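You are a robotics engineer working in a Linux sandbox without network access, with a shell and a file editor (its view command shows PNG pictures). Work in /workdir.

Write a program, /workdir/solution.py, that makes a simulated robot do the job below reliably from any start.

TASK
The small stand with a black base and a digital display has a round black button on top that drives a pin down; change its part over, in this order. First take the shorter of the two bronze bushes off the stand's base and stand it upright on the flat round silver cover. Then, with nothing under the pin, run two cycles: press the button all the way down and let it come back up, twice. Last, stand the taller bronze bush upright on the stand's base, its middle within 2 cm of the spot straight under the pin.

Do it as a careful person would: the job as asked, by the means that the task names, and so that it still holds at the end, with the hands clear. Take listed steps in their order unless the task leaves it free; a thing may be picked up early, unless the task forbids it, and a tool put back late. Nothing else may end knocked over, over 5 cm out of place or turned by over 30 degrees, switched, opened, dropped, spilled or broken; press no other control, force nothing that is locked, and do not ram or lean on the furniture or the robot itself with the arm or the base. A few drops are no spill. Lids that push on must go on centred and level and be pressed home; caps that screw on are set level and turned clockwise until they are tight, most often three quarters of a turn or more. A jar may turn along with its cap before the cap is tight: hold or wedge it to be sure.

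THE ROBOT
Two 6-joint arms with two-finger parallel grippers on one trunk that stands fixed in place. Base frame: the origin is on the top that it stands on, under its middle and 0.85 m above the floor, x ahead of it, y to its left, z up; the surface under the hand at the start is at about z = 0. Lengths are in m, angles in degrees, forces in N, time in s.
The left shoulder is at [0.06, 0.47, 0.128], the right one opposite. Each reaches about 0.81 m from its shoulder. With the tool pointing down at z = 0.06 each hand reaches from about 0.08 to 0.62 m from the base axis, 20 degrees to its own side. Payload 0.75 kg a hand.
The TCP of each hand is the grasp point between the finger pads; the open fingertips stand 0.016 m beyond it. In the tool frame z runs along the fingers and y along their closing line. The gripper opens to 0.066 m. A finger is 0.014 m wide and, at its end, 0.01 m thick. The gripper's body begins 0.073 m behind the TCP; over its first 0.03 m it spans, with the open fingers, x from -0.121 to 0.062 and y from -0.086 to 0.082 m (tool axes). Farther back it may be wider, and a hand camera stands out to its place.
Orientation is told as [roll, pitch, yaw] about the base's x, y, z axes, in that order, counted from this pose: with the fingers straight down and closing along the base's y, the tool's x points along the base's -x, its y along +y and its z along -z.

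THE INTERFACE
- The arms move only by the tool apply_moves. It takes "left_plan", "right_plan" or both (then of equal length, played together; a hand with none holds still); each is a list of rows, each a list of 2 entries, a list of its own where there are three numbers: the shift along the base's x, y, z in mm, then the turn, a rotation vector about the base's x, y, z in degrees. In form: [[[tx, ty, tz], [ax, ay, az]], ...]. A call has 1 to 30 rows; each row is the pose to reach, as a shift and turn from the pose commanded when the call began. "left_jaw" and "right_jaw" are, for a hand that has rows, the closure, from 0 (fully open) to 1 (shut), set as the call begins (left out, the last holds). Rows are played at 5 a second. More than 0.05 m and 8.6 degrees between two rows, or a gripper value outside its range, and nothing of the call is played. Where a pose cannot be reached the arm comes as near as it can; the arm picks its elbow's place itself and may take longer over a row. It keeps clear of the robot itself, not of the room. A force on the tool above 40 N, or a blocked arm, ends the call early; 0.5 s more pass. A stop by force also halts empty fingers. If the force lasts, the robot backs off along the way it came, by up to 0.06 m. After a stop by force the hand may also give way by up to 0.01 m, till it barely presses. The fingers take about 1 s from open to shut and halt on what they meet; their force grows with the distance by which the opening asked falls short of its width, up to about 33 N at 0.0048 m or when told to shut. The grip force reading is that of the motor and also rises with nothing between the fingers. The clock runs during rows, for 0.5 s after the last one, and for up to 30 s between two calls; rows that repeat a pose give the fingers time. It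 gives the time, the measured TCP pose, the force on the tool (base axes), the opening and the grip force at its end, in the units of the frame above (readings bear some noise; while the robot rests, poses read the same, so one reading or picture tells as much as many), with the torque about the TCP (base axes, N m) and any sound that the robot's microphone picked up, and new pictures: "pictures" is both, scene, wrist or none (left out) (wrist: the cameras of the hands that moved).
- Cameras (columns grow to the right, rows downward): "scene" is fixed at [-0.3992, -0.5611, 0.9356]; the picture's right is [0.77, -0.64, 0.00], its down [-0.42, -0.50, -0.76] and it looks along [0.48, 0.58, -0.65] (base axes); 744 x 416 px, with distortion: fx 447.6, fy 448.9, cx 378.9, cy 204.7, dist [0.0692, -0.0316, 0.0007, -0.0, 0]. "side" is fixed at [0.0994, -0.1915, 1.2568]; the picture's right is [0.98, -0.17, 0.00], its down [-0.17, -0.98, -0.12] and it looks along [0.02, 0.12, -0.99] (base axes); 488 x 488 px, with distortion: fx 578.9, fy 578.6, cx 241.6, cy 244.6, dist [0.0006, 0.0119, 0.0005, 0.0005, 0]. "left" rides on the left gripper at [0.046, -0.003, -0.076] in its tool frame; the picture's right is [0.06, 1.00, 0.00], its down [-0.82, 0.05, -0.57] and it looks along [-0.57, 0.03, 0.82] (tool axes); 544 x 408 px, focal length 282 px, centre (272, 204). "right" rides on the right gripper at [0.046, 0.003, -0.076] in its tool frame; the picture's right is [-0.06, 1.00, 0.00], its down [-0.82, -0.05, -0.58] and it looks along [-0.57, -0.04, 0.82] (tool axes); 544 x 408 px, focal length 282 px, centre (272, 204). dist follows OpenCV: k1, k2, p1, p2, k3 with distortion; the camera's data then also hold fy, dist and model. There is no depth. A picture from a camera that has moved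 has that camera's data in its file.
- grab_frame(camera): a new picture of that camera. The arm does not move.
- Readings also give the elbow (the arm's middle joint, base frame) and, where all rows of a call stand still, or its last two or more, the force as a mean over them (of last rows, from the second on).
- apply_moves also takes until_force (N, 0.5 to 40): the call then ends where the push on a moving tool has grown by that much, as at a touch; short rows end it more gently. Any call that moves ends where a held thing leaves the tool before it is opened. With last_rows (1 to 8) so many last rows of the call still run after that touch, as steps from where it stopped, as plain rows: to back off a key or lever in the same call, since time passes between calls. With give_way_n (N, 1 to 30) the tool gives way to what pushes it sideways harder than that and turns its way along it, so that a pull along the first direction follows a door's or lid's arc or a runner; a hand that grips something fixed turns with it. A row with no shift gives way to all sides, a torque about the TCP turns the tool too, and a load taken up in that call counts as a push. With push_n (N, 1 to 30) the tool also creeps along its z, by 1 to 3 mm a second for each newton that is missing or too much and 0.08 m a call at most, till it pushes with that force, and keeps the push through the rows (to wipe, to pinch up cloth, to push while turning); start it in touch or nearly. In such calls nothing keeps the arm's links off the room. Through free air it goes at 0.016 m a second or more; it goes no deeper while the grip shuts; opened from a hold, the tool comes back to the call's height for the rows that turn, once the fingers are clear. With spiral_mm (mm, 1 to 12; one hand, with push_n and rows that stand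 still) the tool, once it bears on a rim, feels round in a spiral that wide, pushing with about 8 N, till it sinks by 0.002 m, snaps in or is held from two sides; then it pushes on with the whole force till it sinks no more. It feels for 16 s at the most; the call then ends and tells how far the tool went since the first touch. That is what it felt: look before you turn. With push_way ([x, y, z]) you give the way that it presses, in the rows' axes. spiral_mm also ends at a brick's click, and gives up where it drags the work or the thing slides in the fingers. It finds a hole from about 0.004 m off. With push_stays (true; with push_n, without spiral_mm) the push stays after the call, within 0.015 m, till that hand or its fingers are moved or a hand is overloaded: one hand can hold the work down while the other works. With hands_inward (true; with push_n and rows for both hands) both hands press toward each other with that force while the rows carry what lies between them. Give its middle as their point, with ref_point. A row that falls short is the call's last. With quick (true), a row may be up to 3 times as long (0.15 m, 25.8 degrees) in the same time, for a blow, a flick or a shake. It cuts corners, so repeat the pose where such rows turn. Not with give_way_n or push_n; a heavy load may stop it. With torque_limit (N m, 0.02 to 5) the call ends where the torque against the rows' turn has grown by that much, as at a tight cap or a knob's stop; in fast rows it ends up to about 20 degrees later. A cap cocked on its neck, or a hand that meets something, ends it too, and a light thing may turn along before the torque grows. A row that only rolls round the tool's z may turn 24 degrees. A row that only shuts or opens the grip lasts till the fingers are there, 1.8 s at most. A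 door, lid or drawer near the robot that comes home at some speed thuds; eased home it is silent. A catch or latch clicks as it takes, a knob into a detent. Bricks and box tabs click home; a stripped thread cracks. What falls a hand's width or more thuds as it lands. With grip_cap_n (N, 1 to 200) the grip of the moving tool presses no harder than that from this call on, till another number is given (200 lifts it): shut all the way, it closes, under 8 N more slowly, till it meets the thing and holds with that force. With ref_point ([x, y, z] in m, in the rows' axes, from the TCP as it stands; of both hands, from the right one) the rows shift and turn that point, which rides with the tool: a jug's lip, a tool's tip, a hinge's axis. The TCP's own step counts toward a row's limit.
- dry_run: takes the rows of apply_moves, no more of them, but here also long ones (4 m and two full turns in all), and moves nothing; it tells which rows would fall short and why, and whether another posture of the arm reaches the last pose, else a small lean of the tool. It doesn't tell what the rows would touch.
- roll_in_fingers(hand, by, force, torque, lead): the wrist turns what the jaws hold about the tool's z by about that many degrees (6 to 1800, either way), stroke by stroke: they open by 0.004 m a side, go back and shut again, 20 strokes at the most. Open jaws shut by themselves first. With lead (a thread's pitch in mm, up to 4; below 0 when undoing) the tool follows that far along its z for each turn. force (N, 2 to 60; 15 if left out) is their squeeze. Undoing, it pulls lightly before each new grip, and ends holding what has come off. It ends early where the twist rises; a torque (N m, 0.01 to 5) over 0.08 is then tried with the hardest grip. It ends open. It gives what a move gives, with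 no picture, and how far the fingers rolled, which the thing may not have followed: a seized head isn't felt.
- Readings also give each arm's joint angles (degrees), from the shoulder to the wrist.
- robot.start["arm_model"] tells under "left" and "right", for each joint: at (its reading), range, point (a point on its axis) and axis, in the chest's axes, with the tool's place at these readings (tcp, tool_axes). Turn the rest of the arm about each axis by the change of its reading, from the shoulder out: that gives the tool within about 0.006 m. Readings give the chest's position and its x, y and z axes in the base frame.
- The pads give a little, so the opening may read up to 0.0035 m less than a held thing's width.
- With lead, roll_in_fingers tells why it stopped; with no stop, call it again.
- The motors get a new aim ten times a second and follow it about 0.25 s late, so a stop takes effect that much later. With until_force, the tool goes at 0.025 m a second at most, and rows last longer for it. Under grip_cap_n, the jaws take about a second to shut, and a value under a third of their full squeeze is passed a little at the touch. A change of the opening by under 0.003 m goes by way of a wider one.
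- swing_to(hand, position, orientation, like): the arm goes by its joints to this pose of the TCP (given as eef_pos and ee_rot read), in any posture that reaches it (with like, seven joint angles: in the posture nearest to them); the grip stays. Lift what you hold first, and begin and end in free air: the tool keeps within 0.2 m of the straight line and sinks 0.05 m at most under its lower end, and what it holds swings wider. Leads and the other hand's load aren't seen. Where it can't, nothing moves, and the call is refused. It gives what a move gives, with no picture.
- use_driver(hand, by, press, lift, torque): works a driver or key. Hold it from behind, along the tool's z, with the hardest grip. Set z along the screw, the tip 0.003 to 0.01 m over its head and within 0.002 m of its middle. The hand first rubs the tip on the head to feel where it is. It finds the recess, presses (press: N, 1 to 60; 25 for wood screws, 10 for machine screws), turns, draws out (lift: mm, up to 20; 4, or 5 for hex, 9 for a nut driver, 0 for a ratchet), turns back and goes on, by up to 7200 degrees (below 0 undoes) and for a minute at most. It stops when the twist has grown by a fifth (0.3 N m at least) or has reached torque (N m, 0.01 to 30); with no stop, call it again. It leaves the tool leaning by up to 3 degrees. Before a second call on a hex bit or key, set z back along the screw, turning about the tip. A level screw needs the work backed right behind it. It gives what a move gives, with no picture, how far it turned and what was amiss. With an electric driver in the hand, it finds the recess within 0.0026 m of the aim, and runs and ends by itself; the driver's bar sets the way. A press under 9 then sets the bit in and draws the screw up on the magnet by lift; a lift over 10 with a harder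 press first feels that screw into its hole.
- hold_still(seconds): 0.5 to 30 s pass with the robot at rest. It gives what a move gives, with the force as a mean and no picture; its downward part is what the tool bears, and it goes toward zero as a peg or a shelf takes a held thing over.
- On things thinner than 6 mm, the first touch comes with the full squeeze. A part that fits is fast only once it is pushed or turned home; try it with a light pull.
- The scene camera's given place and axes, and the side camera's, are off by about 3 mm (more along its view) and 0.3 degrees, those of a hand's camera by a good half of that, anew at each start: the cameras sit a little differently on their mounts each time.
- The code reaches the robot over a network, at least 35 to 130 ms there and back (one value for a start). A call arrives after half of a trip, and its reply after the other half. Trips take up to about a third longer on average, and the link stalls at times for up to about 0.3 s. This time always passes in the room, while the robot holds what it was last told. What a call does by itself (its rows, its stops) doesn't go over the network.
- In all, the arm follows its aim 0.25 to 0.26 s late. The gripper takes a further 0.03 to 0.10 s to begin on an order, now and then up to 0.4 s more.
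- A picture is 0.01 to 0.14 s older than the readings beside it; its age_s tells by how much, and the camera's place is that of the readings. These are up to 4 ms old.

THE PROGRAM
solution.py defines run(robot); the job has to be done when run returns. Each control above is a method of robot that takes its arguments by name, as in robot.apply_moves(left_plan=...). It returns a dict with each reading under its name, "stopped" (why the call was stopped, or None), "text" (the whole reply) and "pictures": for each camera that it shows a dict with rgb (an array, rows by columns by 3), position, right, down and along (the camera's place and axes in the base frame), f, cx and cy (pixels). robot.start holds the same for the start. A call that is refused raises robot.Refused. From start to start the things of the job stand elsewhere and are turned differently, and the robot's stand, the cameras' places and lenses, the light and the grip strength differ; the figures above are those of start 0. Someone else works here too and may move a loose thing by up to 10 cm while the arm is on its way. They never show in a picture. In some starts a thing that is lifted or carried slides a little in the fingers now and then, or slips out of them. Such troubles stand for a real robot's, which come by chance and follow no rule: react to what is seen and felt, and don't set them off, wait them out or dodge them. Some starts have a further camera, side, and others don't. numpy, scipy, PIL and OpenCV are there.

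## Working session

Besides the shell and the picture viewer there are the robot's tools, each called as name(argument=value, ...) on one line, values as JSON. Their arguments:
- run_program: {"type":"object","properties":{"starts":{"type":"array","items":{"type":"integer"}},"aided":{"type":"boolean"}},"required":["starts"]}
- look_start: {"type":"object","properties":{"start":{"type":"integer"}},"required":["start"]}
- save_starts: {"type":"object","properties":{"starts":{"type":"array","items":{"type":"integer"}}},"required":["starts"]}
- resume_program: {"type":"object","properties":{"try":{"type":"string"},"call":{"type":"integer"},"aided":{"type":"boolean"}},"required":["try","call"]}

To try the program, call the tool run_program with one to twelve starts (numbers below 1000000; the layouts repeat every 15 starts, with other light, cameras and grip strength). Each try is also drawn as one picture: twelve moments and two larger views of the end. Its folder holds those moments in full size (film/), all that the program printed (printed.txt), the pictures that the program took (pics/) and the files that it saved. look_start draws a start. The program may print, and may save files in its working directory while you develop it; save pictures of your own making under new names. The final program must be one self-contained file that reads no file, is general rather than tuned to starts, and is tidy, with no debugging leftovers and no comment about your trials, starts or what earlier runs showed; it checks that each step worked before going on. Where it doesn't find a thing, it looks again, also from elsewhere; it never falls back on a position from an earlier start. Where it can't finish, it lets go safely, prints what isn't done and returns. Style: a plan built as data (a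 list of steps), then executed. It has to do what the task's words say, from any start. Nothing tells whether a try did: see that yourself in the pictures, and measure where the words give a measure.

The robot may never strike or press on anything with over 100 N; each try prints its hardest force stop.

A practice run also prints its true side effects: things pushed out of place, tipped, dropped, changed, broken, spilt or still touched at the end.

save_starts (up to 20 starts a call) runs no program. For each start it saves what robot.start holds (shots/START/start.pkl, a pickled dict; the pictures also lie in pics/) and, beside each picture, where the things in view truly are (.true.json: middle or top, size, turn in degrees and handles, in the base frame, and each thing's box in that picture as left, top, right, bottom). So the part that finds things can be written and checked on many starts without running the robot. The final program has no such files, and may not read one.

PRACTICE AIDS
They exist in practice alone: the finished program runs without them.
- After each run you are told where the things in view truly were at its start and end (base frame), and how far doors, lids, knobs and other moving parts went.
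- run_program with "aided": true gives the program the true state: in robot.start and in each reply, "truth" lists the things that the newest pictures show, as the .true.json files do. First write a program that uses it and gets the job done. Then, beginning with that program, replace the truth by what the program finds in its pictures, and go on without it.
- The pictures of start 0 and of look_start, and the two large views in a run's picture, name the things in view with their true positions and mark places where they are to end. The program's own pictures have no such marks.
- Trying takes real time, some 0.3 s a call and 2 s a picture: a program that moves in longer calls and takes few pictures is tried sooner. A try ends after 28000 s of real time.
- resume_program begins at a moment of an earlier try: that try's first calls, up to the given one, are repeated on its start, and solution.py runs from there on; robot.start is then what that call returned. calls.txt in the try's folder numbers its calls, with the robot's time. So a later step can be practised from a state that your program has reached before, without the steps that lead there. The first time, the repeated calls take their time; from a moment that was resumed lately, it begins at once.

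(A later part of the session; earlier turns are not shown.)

```bash
cd /workdir; ls; ls dev src; wc -l src/*.py; cat build.sh
```

```text
__pycache__
build.sh
dev
pics
runs
shots
solution.py
src
src_v1
src_v2
start0
dev:
ba.py
calib.py
crop.py
e_swing.py
e_truth.py
fr.py
geo.py
lib0.py
logmont.py
m1.png
m2.png
m3.png
mont.py
ov.py
rect.py
refit.py
replay.py
sub.py
sum.py
t_box.py
t_col.py
t_cov2.py
t_cover.py
t_covfix.py
t_dims.py
t_fing.py
t_fixed.py
t_hand.py
t_kin.py
t_map.py
t_mast.py
t_mc.py
t_plan.py
t_sim.py
t_survey.py
t_sw.py
t_swing.py
t_wrist.py
tab.py
top.py
vis.py
z_log.py
zoom.py

src:
a_geometry.py
b_arm.py
c_vision.py
c_world.py
d_planner.py
e_job.py
  241 src/a_geometry.py
  268 src/b_arm.py
  179 src/c_vision.py
  116 src/c_world.py
  178 src/d_planner.py
  444 src/e_job.py
 1426 total
#!/bin/sh
cd /workdir; cat src/a_geometry.py src/b_arm.py src/c_vision.py src/c_world.py src/d_planner.py src/e_job.py > solution.py
[ "$1" = log ] && cat dev/z_log.py >> solution.py
python3 -m py_compile solution.py && wc -l solution.py
```

```bash
cd /workdir; cat src/a_geometry.py src/b_arm.py
```

```text
"""Change the part over on the height gauge.

The fixed cameras find the stand, the cover and the two bushes. The hand comes
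in leaning, so that it passes under the gauge's head, and its own camera
measures where it truly is before each grasp, press and release.
Lengths are in metres and angles in degrees; a pose is a 4 x 4 matrix.
"""
import copy
import functools
import itertools
from collections import namedtuple

import cv2
import numpy as np
from scipy.spatial.transform import Rotation


class Trouble(Exception):
    """A step did not go as it should."""


# ------------------------------------------------------------------ geometry

def turn(axis, degrees):
    """Rotation matrices about a coordinate axis (0, 1 or 2)."""
    angle = np.radians(degrees)
    i, j = (axis + 1) % 3, (axis + 2) % 3
    matrix = np.zeros(np.shape(angle) + (3, 3))
    matrix[..., axis, axis] = 1
    matrix[..., i, i] = matrix[..., j, j] = np.cos(angle)
    matrix[..., j, i] = np.sin(angle)
    matrix[..., i, j] = -np.sin(angle)
    return matrix


def pose(position=(0, 0, 0), rotation=np.eye(3)):
    position = np.asarray(position, float)
    matrix = np.zeros(position.shape[:-1] + (4, 4))
    matrix[..., :3, :3], matrix[..., :3, 3], matrix[..., 3, 3] = rotation, position, 1
    return matrix


def nudge(steps):
    """The poses of shifts and turns [x, y, z, rotation vector]."""
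    return pose(steps[..., :3], Rotation.from_rotvec(steps[..., 3:], degrees=True).as_matrix())


def carry(frame, points):
    """Points given in a frame, as seen from outside it."""
    return points @ np.swapaxes(frame[..., :3, :3], -1, -2) + frame[..., None, :3, 3]


def unit(vectors):
    return vectors / np.maximum(np.linalg.norm(vectors, axis=-1, keepdims=True), 1e-12)


def wrap(degrees):
    return (degrees + 180) % 360 - 180


def apart(first, second):
    """Distance over the bench between two poses."""
    return np.linalg.norm(first[:2, 3] - second[:2, 3])


def tilt(frame):
    """The angle between a frame's z axis and the vertical."""
    return np.degrees(np.arccos(min(abs(frame[2, 2]), 1)))


def hand_pose(ways):
    """Poses of waypoints [x, y, z, heading, lean]; lean 0 is fingers down, 90 level."""
    ways = np.asarray(ways, float)
    return pose(ways[..., :3], turn(2, ways[..., 3]) @ turn(1, 180 - ways[..., 4]))


def waypoint(hand):
    """The waypoint nearest to a hand's pose."""
    heading = np.degrees(np.arctan2(-hand[0, 1], hand[1, 1]))
    fingers = turn(2, -heading) @ hand[:3, 2]
    return np.r_[hand[:3, 3], heading, np.degrees(np.arctan2(fingers[0], -fingers[2]))]


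def shifted(way, back=0.0, up=0.0, lean=0.0):
    """Waypoints drawn back against their heading, raised and leant further."""
    x, y, z, heading, leaning = np.moveaxis(way, -1, 0)
    angle = np.radians(heading)
    return np.stack([x - back * np.cos(angle), y - back * np.sin(angle), z + up, heading, leaning + lean], -1)


def withdrawn(way, distance):
    """Waypoints drawn back along the fingers."""
    lean = np.radians(way[..., 4])
    return shifted(way, distance * np.sin(lean), distance * np.cos(lean))


def densify(ways, step=0.02, degrees=5.0):
    """The waypoints with others between them, no more than a step apart."""
    dense = [ways[0]]
    for start, end in zip(ways, ways[1:]):
        shift, swing = (np.linalg.norm(part, axis=-1).max() for part in np.split(end - start, [3], -1))
        dense.extend(np.linspace(start, end, int(np.ceil(max(shift / step, swing / degrees, 1))) + 1)[1:])
    return np.array(dense)


def joint_path(postures):
    """The postures with others between them, near enough together for the robot's rows."""
    dense = [postures[0]]
    for start, end in zip(postures, postures[1:]):
        change = np.abs(end - start)
        dense.extend(np.linspace(start, end, int(max(change.sum() / 6, change[:3].sum() / 3)) + 2)[1:])
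    return np.array(dense)


class Estimate:
    """Six small errors that are learnt as the job goes on, with a square root of their covariance."""

    def __init__(self, doubts):
        self.value, self.root = np.zeros(6), np.diag(doubts)

    def loosen(self, doubts):
        self.root = np.linalg.cholesky(self.root @ self.root.T + np.diag(doubts) ** 2)

    def learn(self, step, narrowing):
        self.value, self.root = self.value + self.root @ step, self.root @ narrowing


class Solid(namedtuple("Solid", "frame half round margin")):
    """A box or a cylinder about its frame's z, and the room to leave around it."""

    def moved(self, frame):
        return self._replace(frame=frame @ self.frame)

    def local(self, points):
        return (points - self.frame[:3, 3]) @ self.frame[:3, :3]

    def distance(self, points):
        local = np.abs(self.local(points))
        if self.round:
            local = np.stack([np.hypot(local[..., 0], local[..., 1]), local[..., 2]], -1)
        beyond = local - (self.half[1:] if self.round else self.half)
        return np.linalg.norm(np.maximum(beyond, 0), axis=-1) + np.minimum(beyond.max(-1), 0)

    def hides(self, eye, points):
        """Which of the points lie behind this solid, as seen from the eye."""
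        eye = self.local(eye)
        rays = self.local(points) - eye + 1e-12
        ends = np.sort([(side * self.half - eye) / rays for side in (-1, 1)], axis=0)
        enter, leave = ends[0].max(-1), ends[1].min(-1)
        if self.round:
            square = (rays[..., :2] ** 2).sum(-1)
            middle = -(rays[..., :2] @ eye[:2]) / square
            chord = middle ** 2 - (eye[:2] @ eye[:2] - self.half[0] ** 2) / square
            reach = np.sign(chord) * np.sqrt(np.abs(chord))
            enter, leave = np.maximum(enter, middle - reach), np.minimum(leave, middle + reach)
        return (np.minimum(leave, 1) - np.maximum(enter, 0)) * np.linalg.norm(rays, axis=-1) > 0.003

    def silhouette(self, eye, spacing):
        """Points of the outline that the eye sees, with directions along it and out of it."""
        eye, axes, half = self.local(eye), np.eye(3), self.half
        lines, found = [], [np.zeros((0, 9))]
        if self.round:
            facing = np.degrees(np.arctan2(eye[1], eye[0]))
            spread = np.degrees(np.arccos(half[0] / max(np.hypot(*eye[:2]), half[0])))
            lines = [(out, 2) for out in turn(2, [facing - spread, facing + spread])[..., 0]]
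            rim = turn(2, np.arange(0, 360, np.degrees(spacing / half[0])))
            for end in (-1, 1):
                arc = rim[(rim[..., 0] @ eye > half[0]) != (end * eye[2] > half[2])]
                out = arc[..., 0] + end * axes[2]
                found.append(np.c_[half * out, arc[..., 1], out])
        else:
            for axis, a, b in itertools.product(range(3), (-1, 1), (-1, 1)):
                i, j = (axis + 1) % 3, (axis + 2) % 3
                if (a * eye[i] > half[i]) != (b * eye[j] > half[j]):
                    lines.append((a * axes[i] + b * axes[j], axis))
        for out, axis in lines:
            count = int(2 * half[axis] / spacing)
            steps = spacing * (np.arange(count) - (count - 1) / 2)[:, None]
            found.append(np.c_[half * out + steps * axes[axis], np.tile([*axes[axis], *out], (count, 1))])
        points, along, out = (part @ self.frame[:3, :3].T for part in np.hsplit(np.vstack(found), 3))
        return points + self.frame[:3, 3], along, out


def box(x, y, z, margin=0.025):
    spans = np.array([x, y, z], float)
    return Solid(pose(spans.mean(1)), np.abs(spans[:, 1] - spans[:, 0]) / 2, False, margin)


def post(x, y, z, radius, margin=0.025):
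    return box((x - radius, x + radius), (y - radius, y + radius), z, margin)._replace(round=True)


def rod(start, end, radius, margin=0.025):
    start, end = np.asarray(start, float), np.asarray(end, float)
    along = unit(end - start)
    across = unit(np.cross(along, np.eye(3)[np.argmin(np.abs(along))]))
    frame = pose((start + end) / 2, np.stack([across, np.cross(along, across), along], 1))
    return Solid(frame, np.array([radius, radius, np.linalg.norm(end - start) / 2]), True, margin)


# -------------------------------------------------------------------- shapes

BUSH_RADIUS, BUSH_HEIGHT = 0.0195, {"short": 0.032, "tall": 0.05}
COVER_RADIUS, COVER_TOP = 0.07, 0.012
BASE_TOP, BUTTON_TOP, STROKE = 0.045, 0.309, 0.07

# A thing is a list of parts. The outline of each part with a weight is sought by its tone.
Part = namedtuple("Part", "name solid tone weight", defaults=(0, 0))
LIGHT, DARK, BRONZE, SILVER, GREEN = range(5)
BASE = box((-0.066, 0.162), (-0.0786, 0.0786), (0, BASE_TOP), 0.014)
DISPLAY = box((-0.0187, -0.0173), (-0.0333, 0.0333), (0.178, 0.204), 0.018)
SHAPES = {
    # The stand counts from the bench under its pin; x runs from the display to the column.
    "stand": [Part("base", BASE, DARK, 1),
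              Part("column", post(0.124, 0, (BASE_TOP, 0.285), 0.014, 0.018)),
              Part("bracket", box((0.017, 0.14), (-0.018, 0.018), (0.177, 0.205), 0.018)),
              Part("head", box((-0.0173, 0.017), (-0.0385, 0.0385), (0.1625, 0.2225), 0.018), DARK, 0.5),
              Part("display", DISPLAY, LIGHT, 3),
              Part("foot", post(0, 0, (0.116, 0.122), 0.022, 0.01), LIGHT, 0.5),
              Part("pin", post(0, 0, (0.122, 0.297), 0.004, 0.018)),
              Part("button", post(0, 0, (0.297, BUTTON_TOP), 0.0135, 0.018), DARK, 1)],
    "cover": [Part("cover", post(0, 0, (0, COVER_TOP), COVER_RADIUS, 0.014)),
              Part("face", post(0, 0, (COVER_TOP, COVER_TOP), COVER_RADIUS - 0.001), SILVER, 1)],
    # A bush counts from its middle; the chamfer at its foot does not show.
    **{name: [Part(name, post(0, 0, (0.0015 - height / 2, height / 2), BUSH_RADIUS, 0.02), BRONZE, 1),
              *(Part("bore", post(0, 0, (end, end), 0.013), DARK, 0.7) for end in (-height / 2, height / 2))]
       for name, height in BUSH_HEIGHT.items()},
}
GREEN_BUTTON = [Part("green button", post(0, 0, (0.062, 0.071), 0.012), GREEN, 1)]
# The control box, its buttons and switches, and the conveyor with its rings count from that button.
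GEAR = [box((x, 1), (y, 1), (0, top), margin) for x, y, top, margin in
        ((-0.034, -0.036, 0.061, 0.018), (-0.013, -0.013, 0.072, 0.03), (0.1, -0.02, 0.088, 0.03),
         (0.28, -0.02, 0.108, 0.03), (-0.005, 0.056, 0.105, 0.025), (0.036, 0.17, 0.21, 0.025),
         (0.07, 0.115, 0.21, 0.025), (0.12, 0.09, 0.21, 0.025))]
BENCH = box((-1, 1), (-1.5, 1.5), (-1, 0), 0.01)
# The robot's own camera mast stands at the origin, and so tells how a camera truly sits.
MAST = [Part("foot", post(0, 0, (0, 0.033), 0.053, 0.02), DARK, 1),
        Part("plate", box((-0.036, 0.036), (-0.036, 0.036), (0.043, 0.058), 0.02), DARK, 1),
        Part("collar", post(0, 0, (0.058, 0.085), 0.03)),
        Part("pole", rod((0, 0, 0.09), (-0.16, 0, 0.58), 0.017)),
        Part("camera", box((-0.18, -0.05), (-0.08, 0.08), (0.58, 0.76)))]


# ---------------------------------------------------------------------- arms

OPEN = 0.066


@functools.lru_cache
def hand_spheres(opening):
    """Spheres [x, y, z, radius] in the tool frame that fill the gripper and wrist."""
    spheres = [(0.051, 0, -0.085, 0.011), (0.028, 0, -0.092, 0.008), (0, 0, -0.12, 0.031),
               (0, 0, -0.16, 0.034), (0, 0, -0.2, 0.036), (-0.028, 0, -0.097, 0.012), (-0.05, 0, -0.125, 0.014)]
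    for across in (-0.016, 0, 0.016):
        spheres += [(x, across, z, 0.007) for x, z in
                    ((-0.102, -0.1), (-0.113, -0.117), (-0.085, -0.108), (-0.094, -0.125), (-0.075, -0.128))]
    for side in (-1, 1):
        spheres += [(0, side * (opening / 2 + 0.004), 0.011, 0.005)]
        for edge in (-1, 1):
            spheres += [(edge * x, side * (opening / 2 + y), z, radius) for x, y, z, radius in
                        ((0.004, 0.005, -0.005, 0.006), (0.009, 0.01, -0.023, 0.008),
                         (0.016, 0.017, -0.046, 0.011), (0.01, 0.017, -0.066, 0.011))]
            spheres += [(edge * 0.01, side * y, -0.086, 0.013) for y in (0.011, 0.031, 0.051, 0.071)]
    return np.array(spheres)


def finger_corners(opening):
    """For each finger, points in the tool frame whose hull holds what the hand's camera sees of it."""
    corners = np.array([(0.006, -0.001, 0.018), (-0.005, -0.001, 0.018), (-0.03, -0.001, -0.06),
                        (0.016, 0.03, -0.02), (0.022, 0.08, -0.04), (-0.03, 0.1, -0.06)]) + [0, opening / 2, 0]
    return corners, corners * [1, -1, 1]


class Arm:
    """One arm: its kinematics and its moves."""

    FINGERS_DOWN = np.diag([-1.0, 1.0, -1.0])
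    # Postures, as joint angles of the right arm. The wrist bends one way at rest and the
    # other way when it is ready for low work.
    REST = np.array([[0, -35, 80, 0, 100, 0], [0, -25, 80, 0, 100, 0]])
    READY = np.array([[101, -28, 112, 106, -83, -98], [96, -18, 97, 118, -83, -106],
                      [110, -20, 108, 116, -100, -87]])
    LOOKOUTS = np.array([[85, -22, 88, 0, 120, 0], [55, -28, 88, 0, 118, 0]])
    # By about so much each joint may truly stand off its reading, and that may change in a small move.
    OFFSET = np.array([1.4, 0.8, 0.8, 2.5, 2.3, 3.0])
    DRIFT = np.array([0.15, 0.2, 0.2, 0.25, 0.25, 0.3])

    def __init__(self, robot, side):
        self.robot, self.side, self.reading = robot, side, robot.start
        model = robot.start["arm_model"][side]
        points = np.array(model["point"])
        upper, fore = points[3] - points[1], points[5] - points[3]
        self.shoulder = points[1] + robot.start["chest position"]
        self.lengths = [np.linalg.norm(v) for v in (upper, fore, model["tcp"] - points[5])]
        self.crook = np.degrees(np.arctan2(upper[0], upper[2])) - model["at"][1]
        self.mirror = np.sign(model["axis"][0][2]) ** np.array([1, 0, 0, 1, 0, 1])
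        self.limits = np.delete(model["range"], 2, 0)
        self.aimed, self.moving = self.joints(), np.zeros(6)
        self.bend, self.parked = 1, True
        self.offsets, self.measured_at = Estimate(self.OFFSET), self.joints()

    def read(self, name):
        return self.reading[f"{self.side}_{name}"]

    def joints(self):
        return np.delete(self.read("joint angles"), 2) * self.mirror

    def read_pose(self):
        rotation = Rotation.from_euler("xyz", self.read("ee_rot"), degrees=True).as_matrix()
        return pose(self.read("eef_pos"), rotation @ self.FINGERS_DOWN)

    def pose(self, offsets=None):
        """Where the hand truly is, by these offsets of the joints or by the ones learnt so far."""
        joints, offsets = self.joints(), self.offsets.value if offsets is None else offsets
        return self.read_pose() @ np.linalg.inv(self.forward(joints)[2]) @ self.forward(joints + offsets)[2]

    def drift(self):
        """Trust the learnt offsets the less, the farther the arm has moved since they were measured."""
        moved, self.measured_at = np.linalg.norm(self.joints() - self.measured_at), self.joints()
        self.offsets.loosen(self.DRIFT * min(1 + moved / 40, 3))

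    def holds(self):
        return abs(self.read("opening") - 2 * BUSH_RADIUS) < 0.012

    def imagined(self, bend):
        """This arm for planning, as it would begin with its wrist bent this way."""
        if bend == self.bend and not self.parked:
            return self
        arm = copy.copy(self)
        arm.bend = bend
        arm.aimed = arm.hub()
        return arm

    def hub(self):
        """The high posture at which work with the wrist bent this way begins and ends."""
        return (self.REST if self.bend > 0 else self.READY)[0] * self.mirror

    def way(self, joints=None):
        """The waypoint of these joint angles, or the one that the hand is aimed at."""
        return waypoint(self.forward((self.aimed if joints is None else joints) + self.offsets.value)[2])

    def forward(self, joints):
        """The elbow, the wrist and the tool's pose at these joint angles."""
        q = np.moveaxis(joints, -1, 0)
        swivel = turn(2, q[0])
        forearm = swivel @ turn(1, q[1] + q[2])
        tool = forearm @ turn(2, q[3]) @ turn(1, q[4]) @ turn(2, q[5])
        elbow = self.shoulder + self.lengths[0] * (swivel @ turn(1, q[1] + self.crook))[..., 2]
        wrist = elbow + self.lengths[1] * forearm[..., 2]
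        return elbow, wrist, pose(wrist + self.lengths[2] * tool[..., 2], tool)

    def inverse(self, poses):
        """Joint angles for tool poses; not a number where they are out of reach."""
        upper, fore, tool = self.lengths
        x, y, z = np.moveaxis(poses[..., :3, 3] - tool * poses[..., :3, 2] - self.shoulder, -1, 0)
        span = np.sqrt(x * x + y * y + z * z)
        span = np.where((span > 0.05) & (span < upper + fore - 0.002), span, np.nan)
        swivel, slope = np.degrees([np.arctan2(y, x), np.arctan2(np.hypot(x, y), z)])
        raised, dropped = [np.degrees(np.arccos((a * a + span * span - b * b) / (2 * a * span)))
                           for a, b in ((upper, fore), (fore, upper))]
        forearm = turn(2, swivel) @ turn(1, slope + dropped)
        wrist = self.bend * np.swapaxes(forearm, -1, -2) @ poses[..., :3, :3]
        angles = np.degrees([np.arctan2(wrist[..., 1, 2], wrist[..., 0, 2]),
                             self.bend * np.arccos(np.clip(self.bend * wrist[..., 2, 2], -1, 1)),
                             np.arctan2(wrist[..., 2, 1], -wrist[..., 2, 0])])
        return np.stack([swivel, slope - raised - self.crook, raised + dropped + self.crook, *angles], -1)

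    def solve(self, ways):
        return self.inverse(hand_pose(ways)) - self.offsets.value

    def ease(self, joints):
        """1 or more where a path keeps well off the arm's limits, 0 or less where it fails."""
        play = np.minimum(joints - self.limits[:, 0], self.limits[:, 1] - joints).min(-1)
        bent_wrist, bent_elbow = np.abs(joints[..., 4]), joints[..., 2] - self.crook
        slopes = np.radians([joints[..., 1] + self.crook, joints[..., 1] + joints[..., 2]])
        outward = self.lengths[0] * np.sin(slopes[0]) + self.lengths[1] * np.sin(slopes[1])
        ease = np.min([play / 15, (bent_wrist - 6) / 20, (bent_elbow - 15) / 30, outward / 0.06], (0, 1))
        jumps = np.abs(np.diff(joints, axis=0)).max((0, -1), initial=0) > 40
        return np.where(np.isnan(ease) | jumps, -1.0, ease)

    def spheres(self, joints, opening, load=None):
        """Centres and radii of spheres that fill the arm, and a load given in the tool frame."""
        elbow, wrist, tool = self.forward(joints + self.offsets.value)
        hand = hand_spheres(opening) if load is None else np.vstack([hand_spheres(opening), load])
        links = [elbow + share * (wrist - elbow) for share in np.linspace(0, 0.88, 8)]
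        links += [elbow + share * (self.shoulder - elbow) for share in (0.2, 0.4, 0.6)]
        radii = np.r_[hand[:, 3], 0.05, 0.045, [0.03] * 9]
        return np.concatenate([carry(tool, hand[:, :3]), np.stack(links, -2)], -2), radii

    def commanded(self, joints, moving):
        """The pose to command so that the soft joints come to rest at these angles.

        Each joint sags under the weight it bears, and trails by its friction.
        """
        elbow, wrist, tool = self.forward(joints)
        weight = tool[:3, 3] - 0.1 * tool[:3, 2]
        swivel = turn(2, joints[0])
        forearm = swivel @ turn(1, joints[1] + joints[2]) @ turn(2, joints[3])
        lever = [-np.cross(axis, weight - point)[2] for axis, point in
                 ((swivel[:, 1], self.shoulder), (forearm[:, 2], wrist), (forearm[:, 1], wrist))]
        sag = np.array([0, 2.7 * lever[0], 0.3, 4 * lever[1], 3 * lever[2], 0])
        lag = np.array([0.22, 0.35 + 1.5 * abs(lever[0]), 0.45, 0.22, 0.22, 0.22])
        return self.forward(joints - sag + lag * moving)[2]

    def row(self, joints, moving):
        base, aim = self.commanded(self.aimed, self.moving), self.commanded(joints, moving)
        rotation = Rotation.from_matrix(aim[:3, :3] @ base[:3, :3].T).as_rotvec(degrees=True)
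        return [(1000 * (aim[:3, 3] - base[:3, 3])).tolist(), rotation.tolist()]

    def rows(self, path):
        """Rows for a path of joint angles, and the way each joint last moves on it."""
        rows, moving, last = [], self.moving, self.aimed
        for joints in path:
            changed = np.abs(joints - last) > 0.15
            moving = np.where(changed, np.sign(joints - last), moving)
            last = np.where(changed, joints, last)
            rows.append(self.row(joints, moving))
        return rows, moving

    def through(self, ways, step):
        """Waypoints a step apart, from where the hand is aimed through the given ones."""
        start = self.way()
        start[3] = ways[0][3] + wrap(start[3] - ways[0][3])
        return densify([start, *ways], step, min(4.5, 300 * step))

    def may_follow(self, path):
        """Whether the robot's own check lets the arm follow a path of joint angles."""
        rows, _ = self.rows(path[np.unique(np.linspace(0, len(path) - 1, 30).astype(int))])
        try:
            return "short" not in self.robot.dry_run(**{f"{self.side}_plan": rows})["text"]
        except self.robot.Refused:
            return False

    def send(self, rows, **options):
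        self.reading = self.robot.apply_moves(**{f"{self.side}_plan": rows}, **options)
        if self.reading["stopped"]:
            self.take_stock()
            self.moving = np.zeros(6)
            raise Trouble(f"the {self.side} hand was {self.reading['stopped']}")

    def take_stock(self):
        """Count the next move from where the arm has got to."""
        self.aimed = self.inverse(self.read_pose())

    def follow(self, path):
        for part in np.array_split(path, int(np.ceil(len(path) / 29))):
            rows, self.moving = self.rows(part)
            self.aimed = part[-1]
            self.send(rows + rows[-1:])

    def go(self, *ways, step=0.02, touching=False):
        """Move through the waypoints; returns by how much the hand is off the last one."""
        path = self.solve(self.through(ways, step))
        if np.isnan(path).any() or np.abs(np.diff([self.aimed, *path], axis=0)).max() > 60:
            raise Trouble(f"the {self.side} hand cannot reach that far")
        self.follow(np.vstack([joint_path([self.aimed, path[0]])[1:-1], path[1:]]))
        miss = self.pose()[:3, 3] - ways[-1][:3]
        if not touching:
            self.take_stock()
        return miss

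    def creep(self, way):
        """Go to a waypoint in steps too short to build up force, and settle there."""
        for step in self.through([way], 0.01)[1:]:
            miss = np.linalg.norm(self.go(step, step=0.01))
            if miss > 0.006:
                miss = np.linalg.norm(self.go(step))
            if miss > 0.006:
                raise Trouble(f"something is in the way of the {self.side} hand")
        for _ in range(2):
            if miss > 0.002:
                miss = np.linalg.norm(self.go(way))

    def lower(self, way, firmness):
        """Go down until something bears the hand; returns how far above the waypoint that is.

        The hand is borne once it trails its aim by the firmness more than it did on the way.
        """
        lags = []
        for depth in np.arange(-0.004, 0.024, 0.003):
            lags.append(self.go(shifted(way, 0, -depth), step=0.008, touching=True)[2])
            if lags[-1] - min(lags) > firmness:
                break
        there = self.inverse(self.read_pose())
        easing = self.row(there, self.moving)
        self.aimed = there
        self.send([easing])
        return lags[-1] - depth

    def set_jaws(self, opening):
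        if abs(self.read("opening") - opening) > 0.003:
            self.send([[[0, 0, 0], [0, 0, 0]]] * 7, **{f"{self.side}_jaw": 1 - opening / OPEN})

    def swing(self, postures):
        """Go by the joints to the first of these postures that the robot accepts."""
        for joints in postures * self.mirror:
            aim = self.forward(joints)[2]
            angles = Rotation.from_matrix(aim[:3, :3] @ self.FINGERS_DOWN).as_euler("xyz", degrees=True)
            try:
                self.reading = self.robot.swing_to(
                    hand=self.side, position=aim[:3, 3].tolist(), orientation=angles.tolist(),
                    like=np.insert(joints * self.mirror, 2, 0).tolist())
            except self.robot.Refused:
                continue
            self.bend, self.moving = int(np.sign(self.joints()[4])), np.sign(joints - self.aimed)
            self.take_stock()
            if not self.reading["stopped"] and np.abs(self.joints() - joints).max() < 10:
                return
        raise Trouble(f"the {self.side} arm did not finish its swing")
```

```bash
cd /workdir; cat src/c_vision.py src/c_world.py
```

```text
# -------------------------------------------------------------------- vision

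def ramp(values, low, high):
    return np.clip((values - low) / (high - low), 0, 1)


def tones(rgb):
    """Maps of how light, dark, bronze, silver and green each pixel is; a clear edge steps by 1."""
    rgb = cv2.GaussianBlur(rgb.astype(np.float32), (0, 0), 0.7)
    light = rgb.mean(2)
    tint = -np.diff(np.log(rgb + 8), axis=2)                  # red over green, green over blue
    pale = (light >= np.percentile(light[light < 245], 75)) & (light < 245)
    red, yellow = np.moveaxis(tint - np.median(tint[pale], 0), 2, 0)
    hue = red / np.maximum(yellow, 0.05)
    bronze = ramp(yellow, 0.15, 0.6) * ramp(hue, 0.16, 0.27) * ramp(hue, 1.3, 0.9)
    # Close it across the glare of a rim, and give it back the pixel that blur takes off its edge.
    bronze = cv2.erode(cv2.dilate(bronze, np.ones((7, 7))), np.ones((5, 5)))
    silver = np.clip(cv2.GaussianBlur(red - yellow, (0, 0), 1), -0.1, 0.12) * ramp(light, 40, 80)
    green = ramp(-red, 0.15, 0.7) * ramp(yellow, 0, 0.15)
    return np.float32([light / 40, -light / 40, bronze / 0.45, silver / 0.022, green / 0.45])


class View:
    """A picture, its camera, and the pixels that the arms leave free.

    The camera is that of the arm given as its carrier, and then its errors are the offsets of that
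    arm's joints; or it is a fixed one, and they are its own shift and turn.
    """

    def __init__(self, picture, errors, carrier=None):
        axes = np.transpose([picture[name] for name in ("right", "down", "along")])
        self.given, self.errors, self.carrier = pose(picture["position"], axes), errors, carrier
        self.frame = self.camera(errors.value)
        self.focal = np.float32([picture["f"], picture.get("fy", picture["f"])])
        self.centre = np.float32([picture["cx"], picture["cy"]])
        self.distortion = np.float32(picture.get("dist", np.zeros(5)))
        self.tones = tones(picture["rgb"])
        self.free = np.ones(self.tones.shape[1:], np.uint8)
        if carrier:
            for finger in finger_corners(carrier.read("opening")):
                corners = np.int32(self.pixels(carry(carrier.pose(), finger)))
                cv2.fillConvexPoly(self.free, cv2.convexHull(corners), 0)

    def camera(self, errors):
        """The camera's true frame, given its errors."""
        if self.carrier:
            return self.carrier.pose(errors) @ np.linalg.inv(self.carrier.read_pose()) @ self.given
        return self.given @ nudge(errors)

    def learn(self, sighting):
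        self.errors.learn(sighting.step, sighting.narrowing)
        self.frame = self.camera(self.errors.value)

    def blot_out(self, centres, radii):
        depths = (centres - self.frame[:3, 3]) @ self.frame[:3, 2]
        for pixel, radius, depth in zip(self.pixels(centres), radii, depths):
            if depth > 0.1 and np.abs(pixel).max() < 2000:
                size = int(self.focal[0] * (radius + 0.006) / depth)
                cv2.circle(self.free, (int(pixel[0]), int(pixel[1])), size, 0, -1)

    def project(self, local):
        """The pixels of points that are given in the camera's frame."""
        depth = np.maximum(local[..., 2], 1e-3)
        x, y = local[..., 0] / depth, local[..., 1] / depth
        k1, k2, _, _, k3 = self.distortion
        square = np.minimum(x * x + y * y, 1.3)
        swell = 1 + square * (k1 + square * (k2 + square * k3))
        return np.stack([x * swell, y * swell], -1) * self.focal + self.centre

    def pixels(self, points, camera=None):
        return self.project(carry(np.linalg.inv(self.frame if camera is None else camera), points))

    def bronze_rays(self):
        """The directions in which the camera sees patches of bronze."""
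        mask = (self.tones[BRONZE] > 1) * self.free
        _, _, stats, centres = cv2.connectedComponentsWithStats(mask)
        rays = []
        for centre in centres[1:][stats[1:, cv2.CC_STAT_AREA] >= 15]:
            flat = cv2.undistortPoints((centre - self.centre)[None, None] / self.focal, np.eye(3), self.distortion)
            rays.append(self.frame[:3, :3] @ np.r_[flat.ravel(), 1])
        return rays

    def shows(self, pixels):
        height, width = self.free.shape
        x, y = np.moveaxis(np.int32(np.clip(pixels, 0, 9999)), -1, 0)
        inside = (x > 1) & (x < width - 2) & (y > 1) & (y < height - 2)
        return inside & (self.free[y * inside, x * inside] > 0)

    def sample(self, pixels, tone):
        height, width = self.free.shape
        x, y = np.moveaxis(np.float32(pixels), -1, 0)
        return cv2.remap(self.tones.reshape(-1, width), np.clip(x, 0, width - 1),
                         np.clip(y, 0, height - 1) + tone * height, cv2.INTER_LINEAR)

    def outline(self, parts, frame, blockers, camera, spacing):
        """A thing's outline: points in its frame, outward directions in the picture, tones, weights.

        Also the weight that the outline would have with nothing in the way.
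        """
        eye, solids = camera[:3, 3], [part.solid.moved(frame) for part in parts]
        found = [np.zeros((0, 11))]
        for part, solid in zip(parts, solids):
            edge_on = not solid.half.all() and abs(unit(solid.local(eye))[2]) < 0.15
            if part.weight and not edge_on:
                step = spacing * np.linalg.norm(solid.frame[:3, 3] - eye) / self.focal[0]
                points, along, out = solid.silhouette(eye, min(step, 0.4 * max(solid.half), 0.012))
                rows = np.c_[points, along, out, np.tile([part.tone, part.weight], (len(points), 1))]
                for other in solids:
                    if other is not solid:
                        rows = rows[~other.hides(eye, rows[:, :3])]
                found.append(rows)
        rows = np.vstack(found)
        whole = rows[:, -1].sum()
        for other in blockers:
            rows = rows[~other.hides(eye, rows[:, :3])]
        points, along, out, tone, weight = np.hsplit(rows, [3, 6, 9, 10])
        pixels, ahead, beside = (self.pixels(points + 1e-4 * way, camera) for way in (0, along, out))
        across = unit(ahead - pixels)[:, ::-1] * [1, -1]
        across *= np.sign((across * (beside - pixels)).sum(1, keepdims=True))
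        points = carry(np.linalg.inv(frame), points)
        return *map(np.float32, (points, across, tone[:, 0], weight[:, 0])), whole


# score: how clearly the outline shows, up to 1; seen: the share of it that is in sight;
# frame: the thing's pose; step, narrowing: what that tells about the errors of the view
Sighting = namedtuple("Sighting", "score seen frame step narrowing")
EDGE_ERROR = 0.6     # pixels


def fit(view, parts, frame, doubt, looseness=0.0, blockers=(), count=1500, blur=8):
    """Fit a thing's pose, and the errors of the view, to the edges in that view.

    The doubt tells how far the thing may be shifted and turned, the looseness by how many times
    their own doubt the errors may change. Random poses are scored, and the best of them bred
    again against ever sharper edges.
    """
    free, random = np.r_[doubt, [looseness] * 6] > 0, np.random.default_rng(0)

    def poses(states):
        things = nudge(states[:, :6] * doubt)
        things = pose(frame[:3, 3] + things[:, :3, 3], things[:, :3, :3] @ frame[:3, :3])
        steps = looseness * states[:None if looseness else 1, 6:]
        return things, view.camera(view.errors.value + steps @ view.errors.root.T)

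    def judge(states, gap):
        """For each state the contrast along the outline, the weight in sight, and where the edges lie."""
        things, cameras = poses(states)
        points, outward, tone, weight, whole = view.outline(parts, things[0], blockers, cameras[0], max(5, 1.5 * gap))
        if not len(points):
            return np.zeros(len(states)), np.zeros(len(states)), np.zeros((len(states), 0)), 1
        pixels = view.project(carry(np.float32(np.linalg.inv(cameras) @ things), points))
        weight = weight * view.shows(pixels)
        contrast = view.sample(pixels - gap * outward, tone) - view.sample(pixels + gap * outward, tone)
        edges = (pixels * outward).sum(2)[:, weight[0] > 0]
        return (weight * np.tanh(contrast)).sum(1), weight.sum(1), edges, whole

    def stiffness(state, gap):
        """The mean square of the pixels by which the edges move as the state changes."""
        edges = judge(state + np.vstack([np.zeros(12), 0.01 * np.eye(12)]), gap)[2]
        slopes = (edges[1:] - edges[0]) / 0.01
        return slopes @ slopes.T / (edges.shape[1] + 1)

    states = np.vstack([np.zeros(12), random.normal(size=(4 * count, 12)) * free])
    for gap in np.geomspace(blur, 1.2, 7):
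        total, seen, _, _ = judge(states, gap)
        merit = total / (np.percentile(seen, 75) + 2) - 0.004 * (states ** 2).sum(1)
        best = states[np.argsort(-merit)[:int(count * gap / blur / 10)]]
        spread = np.linalg.inv(stiffness(best[0], gap) / (0.35 * gap) ** 2 + 60 / gap * np.eye(12))
        noise = random.multivariate_normal(np.zeros(12), spread, count) * free
        states = np.vstack([best, best[np.arange(count) % len(best)] + noise])
    state = np.median(best, 0)
    (total,), (seen,), _, whole = judge(state[None], 2.0)
    # In directions that the edges tell little about, keep to what was known before.
    remaining = np.linalg.inv(np.eye(12) + stiffness(state, 2.0) / EDGE_ERROR ** 2)
    state = state - remaining @ state
    narrowing = looseness * np.linalg.cholesky(remaining[6:, 6:]) if looseness else np.eye(6)
    return Sighting(total / (seen + 2), seen / whole, poses(state[None])[0][0], looseness * state[6:], narrowing)


# --------------------------------------------------------------------- world

FIXED_CAMERA_DOUBT = np.array([0.003, 0.003, 0.005, 0.3, 0.3, 0.3])
EXACT = np.zeros(6)
CLEAR = {"stand": 0.45, "cover": 0.55, "short": 0.4, "tall": 0.4}    # least scores of a sighting


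def level_doubt(shift, spin=0.0):
    return np.array([shift, shift, 0, 0, 0, spin])


def weight_of(sighting):
    return sighting.score * sighting.seen ** 0.5


class World:
    """Where the things of the job are, as far as the cameras have told."""

    def __init__(self):
        self.places = {}
        self.lost = set(SHAPES)
        self.neighbours = []

    def solids(self, without=()):
        """All that an arm has to keep clear of."""
        things = [part.solid.moved(frame) for name, frame in self.places.items() for part in SHAPES[name]
                  if name not in without and part.name not in without and part.solid.half.all()]
        return [part.solid for part in MAST] + things

    def support(self, point):
        """The height of the surface under a point."""
        for name, height in (("stand", BASE_TOP), ("cover", COVER_TOP)):
            if name in self.places:
                if SHAPES[name][0].solid.moved(self.places[name]).distance(np.r_[point[:2], 0.005]) < 0:
                    return height
        return 0.0

    def rested(self, name, point, axis=None):
        """The pose of a bush at rest under a point: upright, or lying with its axis at this heading."""
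        if axis is None:
            return pose([*point[:2], self.support(point) + BUSH_HEIGHT[name] / 2])
        return pose([*point[:2], self.support(point) + BUSH_RADIUS], turn(2, axis) @ turn(1, 90))

    def guesses(self, name, view):
        """The points at which a bush would be if it were one of the bronze patches of a view."""
        eye, points = view.frame[:3, 3], []
        others = [self.places[other][:3, 3] for other in BUSH_HEIGHT
                  if other != name and other in self.places and other not in self.lost]
        for ray in unit(np.reshape(view.bronze_rays(), (-1, 3))):
            if ray[2] < -0.1 and all(np.linalg.norm(np.cross(ray, other - eye)) > 0.03 for other in others):
                for level in (0.0, COVER_TOP, BASE_TOP):
                    point = eye + ray * (level + BUSH_HEIGHT[name] / 2 - eye[2]) / ray[2]
                    if self.support(point) == level and -0.15 < point[0] < 0.65 and abs(point[1]) < 0.55:
                        points.append(point)
        if name not in self.places:      # at first the shorter bush is the one on the stand
            points = [point for point in points if (point[2] > BASE_TOP) == (name == "short")]
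        return points

    def search(self, name, view, blockers):
        """Fits of a thing anywhere in a view."""
        def refine(frame, shift, spin):
            if view.carrier:
                return fit(view, SHAPES[name], frame, level_doubt(2.5 * shift, spin), 1, blockers, 800, 10)
            return fit(view, SHAPES[name], frame, level_doubt(shift, spin), 0, blockers, 200, 3)

        if name in BUSH_HEIGHT:
            fits = []
            for point in self.guesses(name, view):
                fits.append(refine(self.rested(name, point), 0.008, 0))
                if name in self.places and fits[-1].score < 0.75:
                    fits += [refine(self.rested(name, point, axis), 0.008, 15) for axis in range(0, 180, 45)]
            return fits
        middle, doubt = ((0.35, [0.06, 0.2, 0, 0, 0, 12]) if name == "stand" else (0.12, [0.11, 0.22, 0, 0, 0, 0]))
        wide = fit(view, SHAPES[name], pose((middle, 0, 0)), doubt, count=4000)
        if view.carrier and name in self.places:
            wide = fit(view, SHAPES[name], self.places[name], level_doubt(0.05), 1, blockers, 4000, 14)
        return [refine(wide.frame, 0.004, doubt[5] / 8)]

    def locate(self, name, views):
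        """Look for a thing where it was, then anywhere. Out of sight, it is taken to have stayed."""
        blockers, fits = self.solids([name, *self.lost]), []
        if name not in self.lost:
            place = self.places[name]
            fits = [fit(view, SHAPES[name], place, level_doubt(0.005), 0, blockers, 150, 3) for view in views]
            best = max(fits, key=weight_of)
            if best.score > 0.65 and best.seen > 0.6 and apart(best.frame, place) > 0.008:
                self.places[name] = best.frame
            if any(f.score >= CLEAR[name] and f.seen >= 0.3 for f in fits):
                return
        hidden = fits and max(f.seen for f in fits) < 0.7
        if hidden and name == "stand":
            return
        found = [f for view in views for f in self.search(name, view, blockers)
                 if f.score >= CLEAR[name] and f.seen >= 0.3 and not (hidden and apart(f.frame, place) > 0.15)]
        if found:
            best = max(found, key=weight_of)
            self.places[name] = best.frame.copy()
            self.places[name][:2, 3] = np.mean([f.frame[:2, 3] for f in found if apart(f.frame, best.frame) < 0.015], 0)
            self.lost.discard(name)
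        elif not hidden:
            self.lost.add(name)

    def note_neighbours(self, views):
        """Keep out of the strips beside the stand, where the bench's other gear is.

        The green button of the control box tells how near that is; without it, it is taken to
        touch the stand.
        """
        x, y = self.places["stand"][:2, 3]
        fits = [fit(view, GREEN_BUTTON, pose((x - 0.125, y + 0.25, 0)), [0.025, 0.1, 0, 0, 0, 0], count=3000, blur=3)
                for view in views]
        buttons = [f.frame[:3, 3] for f in fits if f.score > 0.6 and f.frame[1, 3] > y + 0.1]
        button = pose(min(buttons, key=lambda point: point[1], default=(x - 0.125, y + 0.115, 0)))
        self.neighbours = [solid.moved(button) for solid in GEAR] + [box((x - 0.15, 1), (-1, y - 0.2), (0, 0.062))]
```

```bash
cd /workdir; cat src/d_planner.py
```

```text
# ------------------------------------------------------------------ planning

# Ways to hold a bush: how wide the fingers come in, how far beyond the TCP its axis lies, how high
# over its foot they grip, the hand's leans, and the degrees between the headings that are tried.
Style = namedtuple("Style", "opening depth height leans spacing")
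# The first lean passes under the stand's head, yet keeps the hand's camera off the bench.
FIRM = Style(OPEN, 0.0, {"short": 0.021, "tall": 0.031}, (63, 55, 45, 30, 10, -35), 10)
# A pinch with the fingertips is for tight corners.
PINCH = Style(0.051, 0.009, {"short": 0.028, "tall": 0.031}, (70, 66, 62, 55, 48, 40, 33, -10, -20, -30, -40), 5)
PRESS_LEAN = 50
FINGERTIP = np.array([0.006, 0, 0.016])          # the edge of the shut fingers that presses
LEAST_ROOM = 0.15


class Grip(namedtuple("Grip", "arm name style lean")):
    """An arm's grip on a bush, which is upright when the hand has this lean."""

    def hold(self):
        """The pose of the bush in the tool frame."""
        tips = (FINGERTIP[2] - self.style.depth) * np.cos(np.radians(self.lean))
        height = max(self.style.height[self.name], 0.011 + tips) - BUSH_HEIGHT[self.name] / 2
        return pose([0, 0, self.style.depth]) @ np.linalg.inv(hand_pose([0, 0, height, 0, self.lean]))

    def ways(self, frame):
        """The waypoints at which the hand would have this grip on a bush in this pose."""
        if tilt(frame) < 45:
            return holding_way(frame, self.hold(), np.arange(-180, 180, self.style.spacing), self.lean)
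        axis = np.degrees(np.arctan2(frame[1, 2], frame[0, 2]))
        return holding_way(frame, self.hold(), wrap(axis + np.array([0, 180])), self.lean - np.copysign(90, self.lean))

    def open_lane(self, way):
        """The way in with open fingers: a far look, a near look, there."""
        return [shifted(withdrawn(way, 0.115), lean=-10 * (way[..., 4] > 40)), withdrawn(way, 0.06), way]

    def loaded_lane(self, way):
        """The way in with the bush: a far look, a near look, just above."""
        if self.style is PINCH:
            return [withdrawn(way, distance) for distance in (0.115, 0.06, 0.02)]
        share = np.sin(np.radians(way[..., 4])) / np.sin(np.radians(FIRM.leans[0]))
        return [shifted(way, 0.11 * share, 0.11 - 0.078 * abs(share)),
                shifted(way, 0.055 * share, 0.055 - 0.038 * abs(share)), shifted(way, 0, 0.01)]

    def room(self, way, solids):
        """The clearance of both lanes."""
        return np.minimum(clearance(self.arm, self.open_lane(way), solids, opening=self.style.opening),
                          clearance(self.arm, self.loaded_lane(way), solids, load_spheres(self.name, self.hold())))


def press_lane(stand, heading):
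    """The way in to the button: a look, behind and above, just above, pressed home."""
    way = holding_way(stand @ pose([0, 0, BUTTON_TOP]), pose(FINGERTIP), heading, PRESS_LEAN)
    return [shifted(way, 0.11, -0.055), shifted(way, 0.06, 0.02), shifted(way, 0, 0.02),
            shifted(way, 0, -STROKE)]


def holding_way(frame, hold, heading, lean):
    """The waypoints at which the hand brings the origin of the hold to that of the frame."""
    way = np.stack(np.broadcast_arrays(*frame[:3, 3], heading, lean), -1)
    way[..., :3] -= hand_pose(way)[..., :3, :3] @ hold[:3, 3]
    return way


def load_spheres(name, hold):
    """Spheres along the rims of a held bush."""
    ring = (BUSH_RADIUS - 0.004) * turn(2, np.arange(0, 360, 45))[..., 0]
    rims = np.vstack([ring + [0, 0, end * (BUSH_HEIGHT[name] / 2 - 0.007)] for end in (-1, 1)])
    return np.c_[carry(hold, rims), np.full(len(rims), 0.003)]


def path_room(arm, joints, solids, load=None, opening=OPEN):
    """The least share of its margin that a path of joint angles leaves to any solid or limit, up to 1."""
    least = np.minimum(arm.ease(joints), 1.0)
    centres, radii = arm.spheres(np.nan_to_num(joints), opening if load is None else 2 * BUSH_RADIUS, load)
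    for solid in solids:
        if np.any(least > 0):
            least = np.minimum(least, (solid.distance(centres) - radii).min((0, -1)) / solid.margin)
    return least


def clearance(arm, ways, solids, load=None, opening=OPEN):
    """The same through waypoints; each may be an array of them, for as many paths."""
    return path_room(arm, arm.solve(densify(ways)), solids, load, opening)


def detours(arm, start, end, loaded):
    """Paths between two postures that stray ever more: of the level hand and of the joints by turns."""
    random, first, last = np.random.default_rng(0), arm.way(start), arm.way(end)
    for boldness in np.linspace(0, 1, 200) ** 0.5:
        change = np.r_[last[:3] - first[:3], wrap(last[3] - first[3]), last[4] - first[4]]
        if abs(change[3]) > 90 and random.random() < min(boldness, 0.5):
            change[3] -= np.copysign(360, change[3])
        shares = np.sort(random.random(2))[:, None]
        strays = random.normal(size=(2, 5)) * [0.1, 0.1, 0.16, 50, 0 if loaded else 25] * boldness
        strays[:, 2] = np.abs(strays[:, 2])
        path = arm.solve(densify([first, *(first + shares * change + strays), first + change]))
        if arm.ease(np.vstack([start, path, end])) > 0:
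            yield joint_path([start, *path, end])
        strays = (random.normal(size=(2, 6)) * [25, 15, 20, 35, 25, 35] - [0, 15, 15, 0, 0, 0]) * boldness
        path = joint_path([start, *(start + shares * (end - start) + strays), end])
        ups = arm.forward(path)[2][:, 2, :3]
        if (path[:, 4] * arm.bend > 0).all() and not (loaded and (ups @ ups[-1]).min() < 0.85):
            yield path


def routes(arm, start, end, solids, load=None):
    """Passable paths between two postures: roomy and direct ones first, then tight ones."""
    wanted, tight = 0.9 * min(path_room(arm, np.array([joints]), solids, load) for joints in (start, end)), []
    for path in detours(arm, start, end, load is not None):
        room = path_room(arm, path[::2], solids, load)
        if room >= max(wanted, 0.05):
            yield path
        elif room >= 0.5:
            tight.append((room, path))
    yield from (path for _, path in sorted(tight, key=lambda entry: -entry[0]))


Site = namedtuple("Site", "merit room way joints")
Leg = namedtuple("Leg", "merit grip pick put target")


class Planner:
    """Chooses the grip and the headings with which to move one bush."""

    def __init__(self, solids, failures):
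        self.solids, self.failures, self.known = solids, failures, {}

    def sites(self, grip, frame):
        """The ways in which a grip can take or leave the bush at a pose."""
        arm, ways = grip.arm, grip.ways(frame)
        ways = ways[arm.ease(arm.solve([ways])) >= LEAST_ROOM]
        ways = ways[clearance(arm, [ways], self.solids, opening=grip.style.opening) >= LEAST_ROOM]
        for way, room in zip(ways, grip.room(ways, self.solids) if len(ways) else []):
            failed = sum(np.all(np.abs(way - other) < [0.02, 0.02, 0.02, 15, 5]) for other in self.failures)
            joints = arm.solve([way])
            yield Site(room + 0.05 * min(arm.ease(joints), 2) - abs(way[3]) / 900 - 0.25 * failed, room, way, joints)

    def roomy(self, grip, frame, need):
        """Those that leave the room needed, best first."""
        key = (id(grip), frame.tobytes())
            self.known[key] = sorted(self.sites(grip, frame), key=lambda site: -site.merit)
        return [site for site in self.known[key] if site.room >= need]

    def direct(self, grips, start, targets, need):
        """Legs from the start to one of the targets, best first; with no start the bush is held."""
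        legs = []
        for grip in grips:
            picks = [Site(1, 1, None, grip.arm.aimed)] if start is None else self.roomy(grip, start, need)
            for index, target in enumerate(targets if picks else []):
                puts = self.roomy(grip, target, need)
                cost = 0.15 * (index > 0) + 0.1 * (grip.arm.parked + (grip.arm.bend > 0) + (grip.lean < 20))
                for pick, put in itertools.product(picks, puts):
                    twist = max(np.abs(pick.joints - put.joints).max() - 60, 0) / 400
                    merit = min(pick.merit, put.merit + 0.1) + 0.1 * (pick.merit + put.merit) - cost - twist
                    legs.append(Leg(merit, grip, pick.way, put.way, target))
                if puts and puts[0].room > 0.7:
                    break
            if any(leg.merit > 0.95 for leg in legs):
                break
        return sorted(legs, key=lambda leg: -leg.merit)

    def legs(self, grips, start, targets, onward_grips, stopovers):
        """Legs toward the targets: direct ones, else to a stopover from which another grip goes on.

        Pinches and tight places are tried only after firm grips with room to spare.
        """
        onward = [grip for grip in onward_grips
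                  if grip.style is FIRM and any(self.roomy(grip, target, 0.4) for target in targets[:2])]
        for pinches, need in ((False, 0.5), (True, 0.5), (True, 0.3), (True, LEAST_ROOM)):
            allowed = [grip for grip in grips if pinches or grip.style is FIRM]
            if start is not None:
                allowed = [grip for grip in allowed if self.roomy(grip, start, need)]
            yield from self.direct(allowed, start, targets, need)[:4]
            for stopover in stopovers if allowed else []:
                if not targets or any(self.roomy(grip, stopover, 0.7) for grip in onward):
                    yield from self.direct(allowed, start, [stopover], need)[:1]
```

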